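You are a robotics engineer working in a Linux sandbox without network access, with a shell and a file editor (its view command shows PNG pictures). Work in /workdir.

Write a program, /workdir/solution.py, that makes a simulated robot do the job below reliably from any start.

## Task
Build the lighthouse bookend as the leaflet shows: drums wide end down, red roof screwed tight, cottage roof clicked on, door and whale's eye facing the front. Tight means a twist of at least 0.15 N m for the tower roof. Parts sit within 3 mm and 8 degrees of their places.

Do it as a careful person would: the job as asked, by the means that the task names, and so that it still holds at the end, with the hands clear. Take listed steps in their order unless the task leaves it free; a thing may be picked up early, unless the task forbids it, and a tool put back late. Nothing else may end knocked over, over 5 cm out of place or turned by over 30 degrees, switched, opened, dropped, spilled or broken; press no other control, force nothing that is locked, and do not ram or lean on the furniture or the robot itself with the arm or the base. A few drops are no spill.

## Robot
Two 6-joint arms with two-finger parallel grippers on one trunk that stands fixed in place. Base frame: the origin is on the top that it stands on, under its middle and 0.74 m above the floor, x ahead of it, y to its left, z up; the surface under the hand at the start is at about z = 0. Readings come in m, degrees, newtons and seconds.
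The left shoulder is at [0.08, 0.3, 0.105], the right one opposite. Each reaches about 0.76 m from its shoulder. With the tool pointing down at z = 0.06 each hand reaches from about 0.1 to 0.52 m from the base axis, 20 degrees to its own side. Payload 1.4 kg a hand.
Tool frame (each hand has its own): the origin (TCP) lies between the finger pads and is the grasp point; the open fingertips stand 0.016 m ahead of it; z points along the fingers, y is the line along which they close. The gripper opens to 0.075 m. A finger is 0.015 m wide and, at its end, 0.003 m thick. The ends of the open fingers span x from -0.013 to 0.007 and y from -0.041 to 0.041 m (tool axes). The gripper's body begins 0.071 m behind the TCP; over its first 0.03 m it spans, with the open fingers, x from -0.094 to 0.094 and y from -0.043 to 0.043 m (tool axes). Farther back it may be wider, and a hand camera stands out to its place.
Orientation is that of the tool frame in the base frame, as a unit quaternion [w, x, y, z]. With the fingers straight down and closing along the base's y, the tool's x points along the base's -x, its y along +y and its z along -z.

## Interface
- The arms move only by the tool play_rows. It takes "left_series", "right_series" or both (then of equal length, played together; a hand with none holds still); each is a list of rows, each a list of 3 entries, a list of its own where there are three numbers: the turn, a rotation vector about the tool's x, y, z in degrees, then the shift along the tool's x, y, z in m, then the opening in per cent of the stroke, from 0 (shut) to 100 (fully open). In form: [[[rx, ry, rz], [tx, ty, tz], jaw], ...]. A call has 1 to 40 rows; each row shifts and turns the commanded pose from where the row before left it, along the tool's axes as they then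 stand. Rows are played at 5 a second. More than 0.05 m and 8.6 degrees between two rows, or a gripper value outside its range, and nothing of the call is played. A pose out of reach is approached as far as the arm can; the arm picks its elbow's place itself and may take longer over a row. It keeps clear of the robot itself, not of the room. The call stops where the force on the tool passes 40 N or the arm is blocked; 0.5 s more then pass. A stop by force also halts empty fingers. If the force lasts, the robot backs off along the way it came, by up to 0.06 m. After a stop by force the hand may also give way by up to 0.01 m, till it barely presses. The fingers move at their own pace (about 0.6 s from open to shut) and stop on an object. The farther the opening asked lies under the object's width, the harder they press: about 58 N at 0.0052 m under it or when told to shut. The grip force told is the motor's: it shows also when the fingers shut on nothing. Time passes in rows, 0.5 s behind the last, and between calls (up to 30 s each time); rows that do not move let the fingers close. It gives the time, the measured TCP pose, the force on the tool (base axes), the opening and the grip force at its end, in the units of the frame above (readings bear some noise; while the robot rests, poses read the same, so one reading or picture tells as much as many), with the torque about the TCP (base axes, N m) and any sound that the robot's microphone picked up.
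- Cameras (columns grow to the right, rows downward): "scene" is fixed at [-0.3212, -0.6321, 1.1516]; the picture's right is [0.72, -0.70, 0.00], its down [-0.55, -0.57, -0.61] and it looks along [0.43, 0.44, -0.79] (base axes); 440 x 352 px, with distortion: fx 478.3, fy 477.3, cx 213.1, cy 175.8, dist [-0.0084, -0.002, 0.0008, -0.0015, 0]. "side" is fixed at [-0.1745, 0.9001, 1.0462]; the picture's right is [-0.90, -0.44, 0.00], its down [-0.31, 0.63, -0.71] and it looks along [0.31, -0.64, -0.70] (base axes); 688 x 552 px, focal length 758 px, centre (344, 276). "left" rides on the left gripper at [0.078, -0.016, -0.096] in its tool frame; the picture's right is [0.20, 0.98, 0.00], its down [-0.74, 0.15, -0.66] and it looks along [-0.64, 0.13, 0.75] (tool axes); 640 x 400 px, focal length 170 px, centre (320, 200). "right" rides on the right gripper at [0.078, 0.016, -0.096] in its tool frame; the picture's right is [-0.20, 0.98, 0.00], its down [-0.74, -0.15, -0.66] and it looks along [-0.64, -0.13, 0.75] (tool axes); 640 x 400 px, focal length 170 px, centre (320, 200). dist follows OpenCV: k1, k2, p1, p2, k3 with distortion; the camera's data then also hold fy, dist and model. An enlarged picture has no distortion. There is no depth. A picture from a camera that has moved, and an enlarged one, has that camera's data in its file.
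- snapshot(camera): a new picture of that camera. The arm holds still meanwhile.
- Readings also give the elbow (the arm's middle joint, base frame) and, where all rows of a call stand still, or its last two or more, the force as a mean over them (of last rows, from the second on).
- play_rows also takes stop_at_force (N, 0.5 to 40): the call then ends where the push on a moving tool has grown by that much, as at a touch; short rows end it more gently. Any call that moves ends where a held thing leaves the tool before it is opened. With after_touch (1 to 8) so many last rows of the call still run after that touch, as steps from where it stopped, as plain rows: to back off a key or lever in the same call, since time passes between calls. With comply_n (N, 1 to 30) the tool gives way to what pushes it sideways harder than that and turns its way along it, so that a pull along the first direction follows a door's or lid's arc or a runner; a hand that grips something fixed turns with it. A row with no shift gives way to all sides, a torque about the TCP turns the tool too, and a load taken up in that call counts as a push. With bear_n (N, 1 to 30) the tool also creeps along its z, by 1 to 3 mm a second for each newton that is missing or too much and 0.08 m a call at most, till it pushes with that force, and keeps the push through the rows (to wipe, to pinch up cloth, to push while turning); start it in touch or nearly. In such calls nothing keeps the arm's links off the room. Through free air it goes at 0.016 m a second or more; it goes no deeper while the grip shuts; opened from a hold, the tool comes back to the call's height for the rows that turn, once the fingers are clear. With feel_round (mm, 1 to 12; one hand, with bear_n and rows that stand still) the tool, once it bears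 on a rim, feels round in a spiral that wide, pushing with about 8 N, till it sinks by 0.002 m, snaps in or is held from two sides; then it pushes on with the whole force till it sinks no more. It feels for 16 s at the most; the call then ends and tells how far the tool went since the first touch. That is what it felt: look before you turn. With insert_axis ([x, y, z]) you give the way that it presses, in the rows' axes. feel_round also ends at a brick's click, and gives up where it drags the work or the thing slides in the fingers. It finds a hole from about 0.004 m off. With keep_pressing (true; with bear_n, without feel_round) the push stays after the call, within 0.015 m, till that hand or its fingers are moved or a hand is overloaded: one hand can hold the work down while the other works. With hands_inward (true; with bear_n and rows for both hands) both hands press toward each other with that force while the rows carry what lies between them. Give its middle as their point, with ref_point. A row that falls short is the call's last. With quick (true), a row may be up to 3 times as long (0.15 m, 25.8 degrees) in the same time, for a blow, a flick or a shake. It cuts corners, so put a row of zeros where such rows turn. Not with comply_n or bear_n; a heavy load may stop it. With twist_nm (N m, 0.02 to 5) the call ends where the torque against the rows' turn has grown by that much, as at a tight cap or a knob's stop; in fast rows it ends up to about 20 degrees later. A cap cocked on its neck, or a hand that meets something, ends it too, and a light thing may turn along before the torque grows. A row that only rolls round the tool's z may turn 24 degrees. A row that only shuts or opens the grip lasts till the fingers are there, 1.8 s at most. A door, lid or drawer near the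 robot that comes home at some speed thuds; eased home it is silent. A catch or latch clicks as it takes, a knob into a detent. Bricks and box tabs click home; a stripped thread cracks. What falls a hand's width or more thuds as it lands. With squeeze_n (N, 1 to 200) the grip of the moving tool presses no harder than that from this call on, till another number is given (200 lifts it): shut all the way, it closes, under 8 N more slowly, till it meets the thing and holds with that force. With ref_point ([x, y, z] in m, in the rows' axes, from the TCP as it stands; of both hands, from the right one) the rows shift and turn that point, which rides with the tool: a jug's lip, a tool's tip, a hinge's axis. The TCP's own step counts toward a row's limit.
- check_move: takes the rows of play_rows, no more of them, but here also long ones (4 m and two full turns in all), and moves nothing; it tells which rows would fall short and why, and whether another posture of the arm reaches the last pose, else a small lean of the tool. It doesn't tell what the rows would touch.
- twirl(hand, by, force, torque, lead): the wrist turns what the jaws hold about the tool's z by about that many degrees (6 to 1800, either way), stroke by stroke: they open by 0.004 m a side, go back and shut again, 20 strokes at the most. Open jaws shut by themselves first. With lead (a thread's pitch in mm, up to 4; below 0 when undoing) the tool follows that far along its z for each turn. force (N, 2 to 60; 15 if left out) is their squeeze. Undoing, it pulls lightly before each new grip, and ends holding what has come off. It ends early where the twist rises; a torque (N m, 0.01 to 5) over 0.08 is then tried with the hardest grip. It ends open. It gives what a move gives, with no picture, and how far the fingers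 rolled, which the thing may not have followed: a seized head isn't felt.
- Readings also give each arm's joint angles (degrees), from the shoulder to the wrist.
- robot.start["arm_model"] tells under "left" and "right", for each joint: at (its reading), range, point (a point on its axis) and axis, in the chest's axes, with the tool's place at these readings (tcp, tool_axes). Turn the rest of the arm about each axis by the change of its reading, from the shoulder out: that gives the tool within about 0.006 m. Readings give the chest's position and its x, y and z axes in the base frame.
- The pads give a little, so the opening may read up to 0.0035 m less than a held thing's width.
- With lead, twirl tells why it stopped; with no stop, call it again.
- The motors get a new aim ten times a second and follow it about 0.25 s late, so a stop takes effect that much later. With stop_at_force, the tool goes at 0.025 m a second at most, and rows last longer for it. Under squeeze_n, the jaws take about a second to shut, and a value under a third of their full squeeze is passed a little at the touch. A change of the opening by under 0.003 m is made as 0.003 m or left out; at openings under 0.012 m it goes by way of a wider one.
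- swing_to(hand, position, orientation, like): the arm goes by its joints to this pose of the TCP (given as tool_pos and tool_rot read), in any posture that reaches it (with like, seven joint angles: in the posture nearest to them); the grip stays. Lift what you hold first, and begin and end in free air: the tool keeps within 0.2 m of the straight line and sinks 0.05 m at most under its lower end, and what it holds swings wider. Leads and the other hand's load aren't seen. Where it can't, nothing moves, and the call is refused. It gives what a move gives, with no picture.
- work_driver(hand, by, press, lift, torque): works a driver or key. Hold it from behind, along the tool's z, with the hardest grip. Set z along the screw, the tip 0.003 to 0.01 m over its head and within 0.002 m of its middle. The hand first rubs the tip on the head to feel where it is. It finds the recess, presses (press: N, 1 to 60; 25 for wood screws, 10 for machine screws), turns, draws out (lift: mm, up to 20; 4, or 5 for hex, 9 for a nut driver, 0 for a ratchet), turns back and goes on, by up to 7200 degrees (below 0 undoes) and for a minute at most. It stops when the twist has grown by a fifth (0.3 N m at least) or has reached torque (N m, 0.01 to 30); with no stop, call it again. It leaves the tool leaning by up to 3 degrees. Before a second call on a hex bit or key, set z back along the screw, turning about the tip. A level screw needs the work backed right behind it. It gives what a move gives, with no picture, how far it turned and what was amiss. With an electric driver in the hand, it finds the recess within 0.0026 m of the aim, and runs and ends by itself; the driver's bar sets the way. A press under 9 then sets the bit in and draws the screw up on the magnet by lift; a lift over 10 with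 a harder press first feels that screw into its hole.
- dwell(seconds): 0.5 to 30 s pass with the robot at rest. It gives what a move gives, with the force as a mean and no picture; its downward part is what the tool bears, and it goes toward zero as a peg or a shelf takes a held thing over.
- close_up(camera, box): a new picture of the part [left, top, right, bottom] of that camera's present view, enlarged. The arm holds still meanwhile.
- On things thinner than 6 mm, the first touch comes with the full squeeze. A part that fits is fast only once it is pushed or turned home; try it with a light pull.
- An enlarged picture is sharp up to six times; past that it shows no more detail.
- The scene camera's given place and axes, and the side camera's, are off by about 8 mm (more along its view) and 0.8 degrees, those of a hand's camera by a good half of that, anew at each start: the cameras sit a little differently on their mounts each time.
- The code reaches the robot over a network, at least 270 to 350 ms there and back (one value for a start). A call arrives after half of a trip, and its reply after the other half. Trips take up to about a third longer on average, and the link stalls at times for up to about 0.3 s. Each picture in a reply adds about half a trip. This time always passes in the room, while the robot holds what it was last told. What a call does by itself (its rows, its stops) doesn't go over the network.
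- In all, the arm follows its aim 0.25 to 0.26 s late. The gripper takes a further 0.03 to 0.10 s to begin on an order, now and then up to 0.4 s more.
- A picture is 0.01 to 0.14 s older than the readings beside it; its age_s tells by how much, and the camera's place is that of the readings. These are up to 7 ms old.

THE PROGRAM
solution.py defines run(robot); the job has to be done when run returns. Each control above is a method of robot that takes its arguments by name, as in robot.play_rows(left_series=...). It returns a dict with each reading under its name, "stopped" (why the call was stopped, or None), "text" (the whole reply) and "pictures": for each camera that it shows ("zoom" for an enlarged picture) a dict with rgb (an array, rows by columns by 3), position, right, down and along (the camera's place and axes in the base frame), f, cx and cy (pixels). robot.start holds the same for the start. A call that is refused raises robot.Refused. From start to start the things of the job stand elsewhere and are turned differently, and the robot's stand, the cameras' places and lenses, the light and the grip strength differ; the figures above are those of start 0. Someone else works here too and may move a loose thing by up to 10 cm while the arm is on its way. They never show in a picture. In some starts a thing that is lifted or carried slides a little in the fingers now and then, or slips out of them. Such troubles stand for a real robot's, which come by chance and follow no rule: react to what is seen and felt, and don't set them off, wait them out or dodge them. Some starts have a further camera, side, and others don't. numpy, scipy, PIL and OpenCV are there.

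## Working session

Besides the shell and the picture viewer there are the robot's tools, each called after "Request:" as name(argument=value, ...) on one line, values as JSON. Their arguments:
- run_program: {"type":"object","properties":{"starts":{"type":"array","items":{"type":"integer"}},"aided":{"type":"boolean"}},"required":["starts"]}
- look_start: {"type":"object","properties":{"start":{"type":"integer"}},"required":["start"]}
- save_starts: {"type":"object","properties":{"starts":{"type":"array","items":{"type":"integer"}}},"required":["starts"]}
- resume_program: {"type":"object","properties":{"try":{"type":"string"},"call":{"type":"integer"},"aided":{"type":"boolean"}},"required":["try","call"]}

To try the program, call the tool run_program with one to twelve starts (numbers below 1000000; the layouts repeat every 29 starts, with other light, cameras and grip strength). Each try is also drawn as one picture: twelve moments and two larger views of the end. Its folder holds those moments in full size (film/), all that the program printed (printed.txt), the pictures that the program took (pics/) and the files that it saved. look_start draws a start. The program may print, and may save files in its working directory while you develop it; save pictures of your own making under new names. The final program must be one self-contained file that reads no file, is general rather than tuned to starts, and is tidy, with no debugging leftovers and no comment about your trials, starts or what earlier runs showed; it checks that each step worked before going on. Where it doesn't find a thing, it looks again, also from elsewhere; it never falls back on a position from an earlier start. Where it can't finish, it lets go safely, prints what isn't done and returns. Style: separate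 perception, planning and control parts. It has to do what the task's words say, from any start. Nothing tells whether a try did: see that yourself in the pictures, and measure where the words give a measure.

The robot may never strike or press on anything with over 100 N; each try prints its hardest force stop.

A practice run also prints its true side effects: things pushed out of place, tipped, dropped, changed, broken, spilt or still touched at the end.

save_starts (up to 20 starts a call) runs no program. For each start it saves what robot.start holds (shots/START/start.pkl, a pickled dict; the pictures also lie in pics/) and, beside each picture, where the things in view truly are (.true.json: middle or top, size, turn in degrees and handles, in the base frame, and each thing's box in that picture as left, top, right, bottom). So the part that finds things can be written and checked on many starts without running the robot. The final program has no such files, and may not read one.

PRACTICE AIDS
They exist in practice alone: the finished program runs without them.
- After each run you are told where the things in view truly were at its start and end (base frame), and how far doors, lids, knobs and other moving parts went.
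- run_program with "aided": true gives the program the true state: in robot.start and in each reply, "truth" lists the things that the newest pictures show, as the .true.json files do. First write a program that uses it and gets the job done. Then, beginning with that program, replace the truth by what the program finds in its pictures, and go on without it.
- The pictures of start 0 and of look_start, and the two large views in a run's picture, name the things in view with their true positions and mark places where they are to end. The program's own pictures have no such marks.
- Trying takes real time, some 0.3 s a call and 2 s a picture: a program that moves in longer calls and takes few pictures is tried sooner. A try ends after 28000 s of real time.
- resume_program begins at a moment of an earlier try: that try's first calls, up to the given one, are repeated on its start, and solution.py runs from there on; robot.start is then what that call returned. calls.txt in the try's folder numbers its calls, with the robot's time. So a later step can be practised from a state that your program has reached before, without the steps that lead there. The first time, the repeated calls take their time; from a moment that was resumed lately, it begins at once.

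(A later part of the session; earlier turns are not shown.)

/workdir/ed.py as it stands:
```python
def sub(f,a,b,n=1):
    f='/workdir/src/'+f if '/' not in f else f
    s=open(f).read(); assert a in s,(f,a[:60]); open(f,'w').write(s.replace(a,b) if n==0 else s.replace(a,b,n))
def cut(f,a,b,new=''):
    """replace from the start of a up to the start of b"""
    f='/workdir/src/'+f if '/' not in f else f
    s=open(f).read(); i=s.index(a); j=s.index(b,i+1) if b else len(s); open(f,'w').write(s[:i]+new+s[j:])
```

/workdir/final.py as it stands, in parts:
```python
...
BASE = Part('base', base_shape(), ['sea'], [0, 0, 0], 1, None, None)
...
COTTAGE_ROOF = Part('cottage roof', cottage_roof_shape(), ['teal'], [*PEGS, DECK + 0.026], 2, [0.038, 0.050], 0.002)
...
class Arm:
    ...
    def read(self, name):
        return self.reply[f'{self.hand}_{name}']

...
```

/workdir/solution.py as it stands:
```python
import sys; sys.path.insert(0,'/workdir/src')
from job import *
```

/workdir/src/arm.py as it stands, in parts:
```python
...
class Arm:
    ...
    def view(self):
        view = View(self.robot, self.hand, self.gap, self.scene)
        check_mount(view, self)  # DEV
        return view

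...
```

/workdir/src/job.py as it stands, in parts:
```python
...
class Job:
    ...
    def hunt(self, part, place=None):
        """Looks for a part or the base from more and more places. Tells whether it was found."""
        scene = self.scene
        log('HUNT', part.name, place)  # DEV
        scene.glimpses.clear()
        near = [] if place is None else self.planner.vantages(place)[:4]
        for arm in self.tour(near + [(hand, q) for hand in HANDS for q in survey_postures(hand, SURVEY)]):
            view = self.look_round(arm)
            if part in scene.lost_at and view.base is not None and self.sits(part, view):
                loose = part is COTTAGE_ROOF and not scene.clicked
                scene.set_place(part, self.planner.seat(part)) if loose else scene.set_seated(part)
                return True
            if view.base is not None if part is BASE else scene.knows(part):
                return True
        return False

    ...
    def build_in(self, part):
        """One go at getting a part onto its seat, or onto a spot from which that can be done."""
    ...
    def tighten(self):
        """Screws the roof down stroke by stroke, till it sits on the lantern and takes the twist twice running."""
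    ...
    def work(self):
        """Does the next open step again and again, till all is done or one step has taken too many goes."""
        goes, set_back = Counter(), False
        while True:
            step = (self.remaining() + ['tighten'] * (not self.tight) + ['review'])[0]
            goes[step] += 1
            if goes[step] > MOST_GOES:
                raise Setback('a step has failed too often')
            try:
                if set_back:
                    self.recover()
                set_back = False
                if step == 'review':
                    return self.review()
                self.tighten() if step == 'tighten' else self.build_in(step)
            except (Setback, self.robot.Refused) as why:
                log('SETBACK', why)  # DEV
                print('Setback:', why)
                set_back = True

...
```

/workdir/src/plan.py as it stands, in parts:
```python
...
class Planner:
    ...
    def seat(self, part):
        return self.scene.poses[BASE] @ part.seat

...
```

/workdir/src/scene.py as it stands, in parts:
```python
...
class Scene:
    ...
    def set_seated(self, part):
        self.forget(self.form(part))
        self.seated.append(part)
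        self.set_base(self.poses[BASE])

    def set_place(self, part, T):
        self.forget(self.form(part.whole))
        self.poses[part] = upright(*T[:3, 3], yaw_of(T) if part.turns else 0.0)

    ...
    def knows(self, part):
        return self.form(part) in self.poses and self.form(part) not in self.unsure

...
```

```bash
cd /workdir && cat src/shapes.py
```

```text
from solid import *

MM = 0.001
FRONT = np.array([0.0, -1.0, 0.0])

# The base's own frame: x along it with the upright at -x, the front at -y, the origin under its middle.
DECK, ROD_TOP = 0.024, 0.166
ROD, SLOT, PEGS = np.array([-0.022, 0.018]), np.array([0.040, -0.038]), np.array([0.066, 0.026])
TRAY_FLOOR = 0.006


def base_shape(rod=True):
    arc = [(side * (30 + 30 * np.cos(a)), 100.4 + 30 * np.sin(a)) for side in (-1, 1) for a in np.linspace(0, np.pi / 2, 7)]
    return Shape([
        box((-0.0965, 0.112), (-0.06, 0.06), (0.0064, DECK), 'sea'),
        box((-0.1116, 0.1116), (-0.0596, 0.0596), (0.0018, 0.0064), 'plain'),
        slab(np.array(arc + [(-60, 6.4), (60, 6.4)]) * MM, 0, (-0.112, -0.0965), 'wood'),
        *[lathe([(0.004, DECK), (0.004, ROD_TOP - 0.003), (0.002, ROD_TOP - 0.0005)], 'plain', ROD, 20)] * rod,
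        box(SLOT[0] + [-0.0122, 0.0122], SLOT[1] + [-0.0062, 0.0062], (DECK, DECK + 5e-5), 'plain', decal=UP),
        *[lathe([(0.003, DECK), (0.003, DECK + 0.0113)], 'wood', PEGS + [dx, 0], 20) for dx in (-0.012, 0.012)]])


def ring_shape(material, foot, top, height, bevel=0.0006):
    profile = [(foot - bevel, 0), (foot, bevel), (top, height - bevel), (top - bevel, height)]
    return Shape([lathe(profile, material, sides=40),
                  lathe([(0.0043, -5e-5), (0.0043, height + 5e-5)], 'plain', sides=20, decal=UP)])


def tower_roof_shape():
    return Shape([lathe([(0.0165, 0), (0.0166, 0.0104)], 'red', sides=40),
                  lathe([(0.0166, 0.0104), (0.0021, 0.0255)], 'red', sides=40),
                  lathe([(0.0033, 0.0255), (0.0033, 0.0275), (0.002, 0.0307), (0.0005, 0.0316)], 'plain', sides=16)])


def cottage_shape():
    wall = (-0.01605, -0.016)
    return Shape([box((-0.022, 0.022), (-0.016, 0.016), (0, 0.0258), 'white'),
                  lathe([(0.003, 0.0258), (0.003, 0.0323)], 'wood', sides=20),
                  box((-0.005, 0.005), wall, (0.0004, 0.0188), 'green', decal=FRONT),
                  *[box((side * 0.009, side * 0.0171), wall, (0.0107, 0.0198), 'navy', decal=FRONT) for side in (-1, 1)]])


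def cottage_roof_shape():
    return Shape([box((-0.025, 0.025), (-0.0191, 0.0191), (0, 0.0085), 'teal'),
                  slab([(-0.0191, 0.0085), (0.0191, 0.0085), (0, 0.0218)], 0, (-0.025, 0.025), 'teal')])


def whale_shape(bare=False):
    """Origin under the middle of the tenon, which shows only if it is bare; tail towards +x, painted side towards -y."""
    body = [(-27.4, 12), (-28.1, 16.9), (-27.4, 22.8), (-24.8, 28.1), (-19.2, 33.1), (-12.8, 35.9), (-5.9, 36.5), (1, 35.8),
            (6.9, 32.9), (11.1, 29.5), (15.6, 22.3), (16.5, 12)]
    stem = [(12.6, 12), (19.8, 12), (26.9, 30.4), (21.6, 30.4), (15.6, 22.3)]
    fluke = [(21.6, 30.4), (26.9, 30.4), (32.9, 37.8), (15.7, 37.8)]
    belly = [(-27.4, 12), (-27.4, 14.5), (-20, 16.6), (-10, 17.2), (0, 15.8), (8.4, 12)]
    eye = [(-16.3 + 2.45 * np.cos(a), 25.9 + 2.45 * np.sin(a)) for a in np.arange(14) * np.pi / 7]
    pieces = [np.array(piece) * MM for piece in (body, stem, fluke)]
    return Shape([*[slab(piece, 1, (-0.00605, 0.00605), 'wood') for piece in pieces],
                  *[slab(piece, 1, (-0.00609, -0.00605), 'navy', edges=False) for piece in pieces],
                  slab(np.array(belly) * MM, 1, (-0.00613, -0.00605), 'plain', edges=False),
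                  slab(np.array(eye) * MM, 1, (-0.00613, -0.00605), 'plain', decal=FRONT),
                  box((-0.012, 0.012), (-0.006, 0.006), (0, 0.012), 'wood', edges=bare)])


@lru_cache(maxsize=None)
def finger_shape(gap_mm):
    """Both fingers in the tool frame. A section is z, x from, x to, the inner face's offset and the thickness."""
    sections = np.array([(16, -0.4, 5.7, 0.4, 2.4), (14.8, -5.8, 6.4, 0, 3.0), (-11.7, -29.1, 6.4, 0.8, 6.7),
                         (-50, -73.4, 6.2, 4.7, 18.8), (-64, -90, 6.2, 5.5, 20)])
    solids = []
    for side in (-1, 1):
        corners = [[(x, side * (gap_mm / 2 + inner + t), z) for x in (x0, x1) for t in (0, thick)]
                   for z, x0, x1, inner, thick in sections]
        solids += [Solid(np.vstack(corners[a:b]) * MM, 'black', edges=a < 3) for a, b in ((0, 3), (2, 4), (3, 5))]
    return Shape(solids)


class Part:
    """A piece of the kit. Its frame has z up and its origin under its middle.

    seat: its origin on the finished base; turns: how many ways round it fits (0 for any);
    widths: across and along it, where it may be pinched; tips: the height of the fingertips on it.
    Its `forms` are the ways it may rest, upright or fallen. Each is a Part, with the `whole` upright one at its `frame`.
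    """

    def __init__(self, name, shape, colours, seat, turns, widths, tips):
        self.name, self.shape, self.colours = name, shape, colours
        self.seat, self.turns, self.widths, self.tips = pose(None, seat), turns, widths, tips
        self.height = shape.points[:, 2].max()
        self.radius = np.hypot(*shape.points[:, :2].T).max()
        self.middle = np.array([0, 0, self.height / 2])
        self.whole, self.frame, self.forms = self, np.eye(4), [self]

    def may_tip(self, angles, pinch, width, turn=np.eye(3), solids=None):
        """Adds the forms that are turned so and then tipped about y by these angles, to be pinched along y at a point."""
        for angle in angles:
            R = rot_y(np.radians(angle)) @ turn
            frame = pose(R, -at_height(R[:2] @ pinch, (self.shape.points @ R[2]).min()))
            shape = Shape([solid.placed(frame) for solid in solids or self.shape.solids])
            tips = max(0.002, apply(frame, pinch)[2] - 0.005)
            form = Part(self.name, shape, self.colours, [0, 0, 0], int(angle != 180), [width, 0.0], tips)
            form.whole, form.frame = self, frame
            self.forms.append(form)

    def width(self, heading):
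        """The width between the fingers of a hand with this heading, or 0 where it can't be pinched so."""
        quarters = heading / (np.pi / 2)
        if not self.turns:
            return self.widths[0]
        return self.widths[round(quarters) % 2] if abs(quarters - round(quarters)) < 0.1 else 0.0

    def symmetry(self, steps):
        """The turns that leave it as it is, in so many steps to the circle."""
        return range(0, steps, steps // self.turns if self.turns else 1)


def tower_parts():
    parts, level = [], DECK
    for name, colour, foot, top, height, bevel in [
            ('rock disc', 'grey', 28, 27, 14, 0.9), ('large red drum', 'red', 25, 22.75, 24, 0.6),
            ('large white drum', 'white', 22.75, 20.5, 24, 0.6), ('small red drum', 'red', 20.5, 18.75, 20, 0.6),
            ('small white drum', 'white', 18.75, 17, 20, 0.6), ('gallery disc', 'black', 23, 23, 11, 0.6),
            ('lantern drum', 'yellow', 13, 13, 20, 0.6)]:
        shape = ring_shape(colour, foot * MM, top * MM, height * MM, bevel * MM)
        parts.append(Part(name, shape, [colour], [*ROD, level], 0, [(foot + top) * MM], max(2.5, height / 2 - 4) * MM))
        lying = 90 + np.degrees(np.arctan2(foot - top, height))
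        parts[-1].may_tip([lying] + [180] * (foot > top), parts[-1].middle, (foot + top) * MM)
        level += height * MM
    return parts, Part('tower roof', tower_roof_shape(), ['red'], [*ROD, level], 0, [0.033], 0.002)


BASE = Part('base', base_shape(), ['sea'], [0, 0, 0], 1, None, None)
WHALE = Part('whale', whale_shape(), ['wood', 'navy'], [*SLOT, DECK - 0.012], 1, [0.012, 0.0], 0.018)
WHALE_IN_STAND = Shape([*WHALE.shape.solids, box((-0.03, 0.03), (-0.018, 0.018), (-0.002, 0.012), 'wood')])
COTTAGE = Part('cottage', cottage_shape(), ['white'], [*PEGS, DECK], 1, [0.032, 0.044], 0.009)
COTTAGE_ROOF = Part('cottage roof', cottage_roof_shape(), ['teal'], [*PEGS, DECK + 0.026], 2, [0.038, 0.050], 0.002)
RINGS, TOWER_ROOF = tower_parts()
PARTS = [WHALE, COTTAGE, COTTAGE_ROOF, *RINGS, TOWER_ROOF]
LUMP = Part('any part in any position', RINGS[0].shape, [], [0, 0, 0], 0, [0.056], 0.003)
ACROSS = rot_z(np.pi / 2)
WHALE.may_tip([90, -90], [-0.0024, 0, 0.0207], 0.048, ACROSS @ rot_y(np.radians(-21)), whale_shape(bare=True).solids)
COTTAGE.may_tip([90, 153], [0, 0, 0.011], 0.044, ACROSS, COTTAGE.shape.solids[:2])
COTTAGE.may_tip([90, 161], [0, 0, 0.011], 0.032, solids=COTTAGE.shape.solids[:2])
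COTTAGE_ROOF.may_tip([145], [0, 0, 0.007], 0.050, ACROSS)
COTTAGE_ROOF.may_tip([90], [-0.008, 0, 0.003], 0.038)
TOWER_ROOF.may_tip([90, 126], [0, 0, 0.005], 0.033)


@lru_cache(maxsize=None)
def built_shape(seated, rod=True):
    """The base with these parts on it."""
    return Shape(base_shape(rod).solids + [solid.placed(part.seat) for part in seated for solid in part.shape.solids])
```

```bash
cd /workdir
python - <<'EOF'
from ed import *
sub('job.py','''                loose = part is COTTAGE_ROOF and not scene.clicked
                scene.set_place(part, self.planner.seat(part)) if loose else scene.set_seated(part)
                return True
            if view.base is not None if part is BASE else scene.knows(part):
''','''                if part is COTTAGE_ROOF and not scene.clicked:
                    scene.set_place(part, self.planner.seat(part))
                else:
                    scene.set_seated(part)
                return True
            if (view.base is not None) if part is BASE else scene.knows(part):
''')
sub('job.py','''                self.tighten() if step == 'tighten' else self.build_in(step)
''','''                if step == 'tighten':
                    self.tighten()
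                else:
                    self.build_in(step)
''')
EOF
python build.py; python -m pyflakes solution.py 2>&1 | head; awk 'length>130{print FILENAME":"FNR": "length}' solution.py; grep -n "#" solution.py | head -40; grep -n "open(\|pickle\|truth\|print(" solution.py
```

```text
2434 lines; longest 143
python3.13: No module named pyflakes
solution.py:172: 137
solution.py:948: 134
solution.py:1029: 132
solution.py:1137: 134
solution.py:1180: 137
solution.py:1216: 143
solution.py:1736: 135
19:# ======================================================================================================================
20:# GEOMETRY: poses, the arms, and models of the kit
21:# ======================================================================================================================
114:# A posture is six angles: turntable, shoulder, elbow, wrist pitch, wrist yaw and roll.
278:# The base's own frame: x along it with the upright at -x, the front at -y, the origin under its middle.
426:# ======================================================================================================================
427:# PERCEPTION
428:# ======================================================================================================================
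430:# Each material's shade in light and in one or two kinds of shadow, and last its spread: log red/green and log blue/green
431:# against the table's, and log brightness.
1247:# ======================================================================================================================
1248:# PLANNING
1249:# ======================================================================================================================
1683:# ======================================================================================================================
1684:# CONTROL
1685:# ======================================================================================================================
1902:    # Getting about
1934:    # Looking
2014:    # Taking and setting down
2170:    # Building
2357:    # Setbacks and the whole
2405:                print('Setback:', why)
2420:                    print('Setback:', why)
2430:        print('Stopped:', why)
2433:    print('Not done: ' + '; '.join(undone) if undone else 'The bookend is built.')
```

```bash
cd /workdir && cat src/kin.py src/calib.py
```

```text
import numpy as np
from scipy.spatial.transform import Rotation

UP = np.array([0.0, 0.0, 1.0])


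def unit(v):
    v = np.asarray(v, float)
    return v / np.linalg.norm(v, axis=-1, keepdims=True)


def rot(vector):
    return Rotation.from_rotvec(vector).as_matrix()


def rotvec(R):
    return Rotation.from_matrix(R).as_rotvec()


def rot_x(angle):
    c, s = np.cos(angle), np.sin(angle)
    return np.array([[1.0, 0, 0], [0, c, -s], [0, s, c]])


def rot_y(angle):
    c, s = np.cos(angle), np.sin(angle)
    return np.array([[c, 0, s], [0, 1.0, 0], [-s, 0, c]])


def rot_z(angle):
    c, s = np.cos(angle), np.sin(angle)
    return np.array([[c, -s, 0], [s, c, 0], [0, 0, 1.0]])


def pose(R=None, p=(0, 0, 0)):
    T = np.eye(4)
    if R is not None:
        T[:3, :3] = R
    T[:3, 3] = p
    return T


def upright(x, y, z, yaw):
    return pose(rot_z(yaw), [x, y, z])


def yaw_of(T):
    return float(np.arctan2(T[1, 0], T[0, 0]))


def moved(T, by):
    return pose(T[:3, :3], T[:3, 3] + by)


def raised(T, height):
    return moved(T, height * UP)


def backed(T, distance):
    return moved(T, -distance * T[:3, 2])


def at_height(xy, z):
    return np.concatenate([xy, np.broadcast_to(z, xy.shape[:-1])[..., None]], -1)


def inv(T):
    return pose(T[:3, :3].T, -T[:3, :3].T @ T[:3, 3])


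def apply(T, points):
    return np.asarray(points) @ T[:3, :3].T + T[:3, 3]


def twist(T):
    """A pose as six numbers: its turn and its shift."""
    return np.concatenate([rotvec(T[:3, :3]), T[:3, 3]])


def nudge(T, change):
    return T @ pose(rot(change[:3]), change[3:])


def pose_gap(A, B):
    """How far two poses are apart, a radian counting as 0.1 m."""
    return float(np.linalg.norm(twist(inv(A) @ B) * [0.1, 0.1, 0.1, 1, 1, 1]))


def adjoint(T):
    """Carries a small motion (turn, shift) from the frame T into the frame that T is given in."""
    R, p = T[:3, :3], T[:3, 3]
    return np.block([[R, np.zeros((3, 3))], [np.cross(p, R.T).T, R]])


# A posture is six angles: turntable, shoulder, elbow, wrist pitch, wrist yaw and roll.
HANDS, OTHER = ('left', 'right'), {'left': 'right', 'right': 'left'}
ROOT = {'left': np.array([0.06, 0.3, 0.105]), 'right': np.array([0.06, -0.3, 0.105])}
SHOULDER, UPPER_ARM, FOREARM, WRIST, TOOL = np.array([[0.02, 0, 0], [0, 0, 0.264], [0.245, 0, 0.06], [0.074, 0, 0],
                                                      [0.1663, 0, -0.044]])
TOOL_AXES = rot_y(np.pi / 2)
STRAIGHT = -np.arctan2(FOREARM[0], FOREARM[2])
LOWEST = np.array([*np.radians([-148, -88]), STRAIGHT, *np.radians([-88, -88, -118])])
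HIGHEST = np.radians([148, 118, 85, 88, 88, 118])


def tool_rot(heading, lean):
    """Fingers down, leaning by `lean` towards `heading`, the camera on the far side from it."""
    return rot_z(heading) @ rot_y(np.pi - lean)


def chain(hand, q):
    """The places of the shoulder, the elbow and the two wrist joints, and the tool's pose."""
    R, places = np.eye(3), [ROOT[hand]]
    for turn, angle, link in zip((rot_z, rot_y, rot_y, rot_y), q, (SHOULDER, UPPER_ARM, FOREARM, WRIST)):
        R = R @ turn(angle)
        places.append(places[-1] + R @ link)
    R = R @ rot_z(q[4]) @ rot_x(q[5])
    return places[1:], pose(R @ TOOL_AXES, places[-1] + R @ TOOL)


def fk(hand, q):
    return chain(hand, q)[1]


def ik(hand, T):
    """The posture for a pose of the tool. Out of reach, its elbow is bent back beyond straight."""
    R = T[:3, :3] @ TOOL_AXES.T
    x, y, z = T[:3, 3] - R @ TOOL - ROOT[hand]
    azimuth = np.arctan2(y, x)
    M = rot_z(-azimuth) @ R
    pitch = np.arctan2(-M[2, 0], M[0, 0])
    out, up = np.hypot(x, y) - SHOULDER[0] - WRIST[0] * np.cos(pitch), z + WRIST[0] * np.sin(pitch)
    upper, fore = UPPER_ARM[2], np.hypot(FOREARM[0], FOREARM[2])
    cosine = (out ** 2 + up ** 2 - upper ** 2 - fore ** 2) / (2 * upper * fore)
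    bend = np.arccos(max(cosine, -1)) if cosine <= 1 else -np.arccosh(cosine)
    shoulder = np.arctan2(out, up) - np.arctan2(fore * np.sin(bend), upper + fore * np.cos(bend))
    return np.array([azimuth, shoulder, bend + STRAIGHT, pitch - shoulder - bend - STRAIGHT,
                     np.arcsin(np.clip(M[1, 0], -1, 1)), np.arctan2(-M[1, 2], M[1, 1])])


def margin(q):
    """How far a posture is from the nearest joint limit."""
    return float(np.minimum(q - LOWEST, HIGHEST - q).min())


def reading_of(reply, hand):
    """The tool's pose as a reply of the robot tells it."""
    return pose(Rotation.from_quat(np.roll(reply[f'{hand}_tool_rot'], -1)).as_matrix(), reply[f'{hand}_tool_pos'])


def camera_of(picture):
    """The pose of a picture's camera as the robot tells it."""
    return pose(Rotation.from_matrix(np.array([picture['right'], picture['down'], picture['along']]).T).as_matrix(), picture['position'])
from vis import *


def sag(q):
    """How far the joints give under the arm's weight without showing it."""
    return np.array([0, 0.011 * np.sin(q[1]), 0, 0, 0, 0])


class Calibration:
    """A Kalman filter over each arm's errors (joint offsets, a shift, the camera's mount) and the place of the base.

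    The readings are true to a few millimetres in the middle of the work space, so most of the shift follows from the offsets.
    """

    OWN = {'left': slice(0, 15), 'right': slice(15, 30)}
    MIDDLE = ik('left', pose(tool_rot(0, 0), [0.34, 0.3, 0.06]))
    SLACK = spread(*[0.0055] * 3, *[0.002] * 3)

    def __init__(self, start):
        arm = [0.02, 0.02, 0.025, 0.05, 0.035, 0.04] + [0.0035] * 3 + [0.006] * 3 + [0.005] * 3
        self.state, self.covariance = np.zeros(33), spread(*arm, *arm, 1.0, 1.0, 1.0)
        self.mounts = {hand: inv(reading_of(start, hand)) @ camera_of(start['pictures'][hand]) for hand in HANDS}

    def errors(self, hand, state=None):
        offsets, shift, mount = np.split((self.state if state is None else state)[self.OWN[hand]], [6, 9])
        return offsets, shift + (fk(hand, self.MIDDLE) - fk(hand, self.MIDDLE + offsets))[:3, 3], mount

    def posture(self, hand, reading, state=None):
        """The true posture in which the tool's pose reads so."""
        offsets, shift, _ = self.errors(hand, state)
        q = ik(hand, moved(reading, shift)) + offsets
        return q + sag(q)

    def readings(self, hand, postures):
        """What the tool's pose reads in these true postures."""
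        offsets, shift, _ = self.errors(hand)
        return [moved(fk(hand, q - sag(q) - offsets), -shift) for q in postures]

    def mount(self, hand, state=None):
        return nudge(self.mounts[hand], self.errors(hand, state)[2])

    def camera(self, hand, reading, state=None):
        return fk(hand, self.posture(hand, reading, state)) @ self.mount(hand, state)

    def base(self, state=None):
        x, y, yaw = (self.state if state is None else state)[30:]
        return upright(x, y, 0.0, yaw)

    def put_base(self, T):
        """Forgets the base's place, and takes it to be roughly this."""
        self.state[30:] = T[0, 3], T[1, 3], yaw_of(T)
        self.covariance[30:], self.covariance[:, 30:] = 0.0, 0.0
        self.covariance[30:, 30:] = spread(0.1, 0.1, 0.8)

    def slope(self, predict, state):
        here = inv(predict(state))
        return np.array([twist(here @ predict(state + 1e-5 * e)) / 1e-5 for e in np.eye(len(state))]).T

    def doubt(self, hand, reading):
        """Covariance of the camera's pose, in its own axes."""
        H = self.slope(lambda state: self.camera(hand, reading, state), self.state)
        return H @ self.covariance @ H.T + self.SLACK

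    def absorb(self, predict, fit, slack):
        """Takes in one fitted pose, unless it is at odds with the rest. Tells whether it did."""
        carry = adjoint(inv(fit.T))
        noise = np.linalg.inv(fit.information / 4 + np.eye(6)) + carry @ slack @ carry.T
        state = self.state
        for _ in range(3):
            H = self.slope(predict, state)
            surprise = twist(inv(predict(state)) @ fit.T) + H @ (state - self.state)
            weight = np.linalg.inv(H @ self.covariance @ H.T + noise)
            gain = self.covariance @ H.T @ weight
            state = self.state + gain @ surprise
        if surprise @ weight @ surprise > 45:
            return False
        self.state, self.covariance = state, self.covariance - gain @ H @ self.covariance
        self.covariance = (self.covariance + self.covariance.T) / 2
        return True

    def see_base(self, hand, reading, fit):
        return self.absorb(lambda state: inv(self.camera(hand, reading, state)) @ self.base(state), fit, self.SLACK)

    def see_fingers(self, hand, fit):
        return self.absorb(lambda state: inv(self.mount(hand, state)), fit, spread(*[0.002] * 3, *[0.0007] * 3))
```

```bash
cd /workdir && awk 'length>126{print FNR": "$0}' solution.py; cat > /tmp/dead.py <<'EOF'
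import ast,re,builtins,collections
src=open('/workdir/final.py').read(); t=ast.parse(src)
defs=[]
for n in ast.walk(t):
    if isinstance(n,(ast.FunctionDef,ast.ClassDef)): defs.append(n.name)
top=[]
for n in t.body:
    if isinstance(n,ast.Assign):
        for tg in n.targets:
            top+=[x.id for x in ast.walk(tg) if isinstance(x,ast.Name)]
    if isinstance(n,(ast.Import,ast.ImportFrom)): top+=[a.asname or a.name for a in n.names]
    if isinstance(n,(ast.FunctionDef,ast.ClassDef)): top.append(n.name)
print('dups',[k for k,v in collections.Counter(top).items() if v>1])
loads={n.id for n in ast.walk(t) if isinstance(n,ast.Name) and isinstance(n.ctx,ast.Load)}|{n.attr for n in ast.walk(t) if isinstance(n,ast.Attribute) and isinstance(n.ctx,ast.Load)}
print('unused',[d for d in set(defs+top) if d not in loads])
stores={n.attr for n in ast.walk(t) if isinstance(n,ast.Attribute) and isinstance(n.ctx,ast.Store)}
print('attrs never read',stores-loads)
import symtable
def walk(s):
    for sym in s.get_symbols():
        if s.get_type()=='function' or str(s.get_type()).endswith('FUNCTION'):
            if sym.is_global() and sym.get_name() not in top and not hasattr(builtins,sym.get_name()): print('undefined',s.get_name(),sym.get_name())
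    for c in s.get_children(): walk(c)
walk(symtable.symtable(src,'s','exec'))
for f in ast.walk(t):
    if isinstance(f,ast.FunctionDef):
        st={n.id for n in ast.walk(f) if isinstance(n,ast.Name) and isinstance(n.ctx,ast.Store)}|{a.arg for a in f.args.args}
        ld={n.id for n in ast.walk(f) if isinstance(n,ast.Name) and isinstance(n.ctx,ast.Load)}
        u=st-ld-{'_','self'}
        if u: print('local unused',f.name,u)
EOF
python /tmp/dead.py
```

```text
172:     return pose(Rotation.from_matrix(np.array([picture['right'], picture['down'], picture['along']]).T).as_matrix(), picture['position'])
948:         return np.where(taken | self.rims() | (depth > 0), np.clip(2.0 * (depth - 0.012) * (GROUND[..., 0] > 0.12), 0.014, 0.27), 0.0)
1016:         places = at_height(GROUND[::2, ::2], DECK) if part is BASE else at_height(GROUND, self.level(GROUND) + part.height / 2)
1029:                                 (places[:, None] + outer * circle + stretch, ['table', 'tray'] + ['sea'] * (part in self.lost_at))):
1085:         The fit is not sure where the cottage's door can't be told, or where the whale, seen edge-on, may be any strip of wood."""
1104:             fit = best_fit([fit, polish(fit_from, [fit.T @ upright(x, 0, 0, np.pi) for x in (0.005, -0.005, -0.012)], 0.0, 0.0)])
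1137:         rivals = [other for other in self.sightings if other is not known and np.linalg.norm(self.poses[other][:2, 3] - place) < 0.02]
1180:                 poses = [T @ pose(None, part.middle) @ pose(rot(0.04 * step * pinch)) @ pose(None, -part.middle) for step in steps[5:-5]]
1216:             return fit_shape(part.shape, T, covariance, [picture], 0.002, view.own() + [(finger_shape(round(gap / MM)), start @ giver)], start)
1427:             rims = min(body.distance(raised(T, height), self.rims) for body in (finger_body(round(gap / MM)), hand_body(hand)))
1465:         return space.cost(hand, raised(T, low), gap - 0.008 * on_base, top - low) + posture_cost(hand, T) + self.repeats(hand, T)
1487:         return min(((self.cost(space, hand, part, goal @ inv(grasp), gap, on_base), goal) for goal in goals), key=itemgetter(0))
1497:             score = np.where((room > part.radius + 0.022) & (GROUND[..., 0] > 0.13), np.minimum(room, 0.07) - 0.25 * badness, -1)
1736:         return apply(self.tool, np.vstack([hand_skin(self.hand, round(self.gap / MM)), *([apply(grasp, skin(part))] if part else [])]))
1833:         """Goes down in short steps till the hand no longer follows, and takes the push off. Tells whether it met something."""
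2432:     undone = [f'the {part.name} is not in place' for part in job.remaining()] + ['the tower roof is not tight'] * (not job.tight)
dups []
unused ['__init__']
attrs never read set()
local unused look_round {'fit'}
local unused slide_down {'turn'}
```

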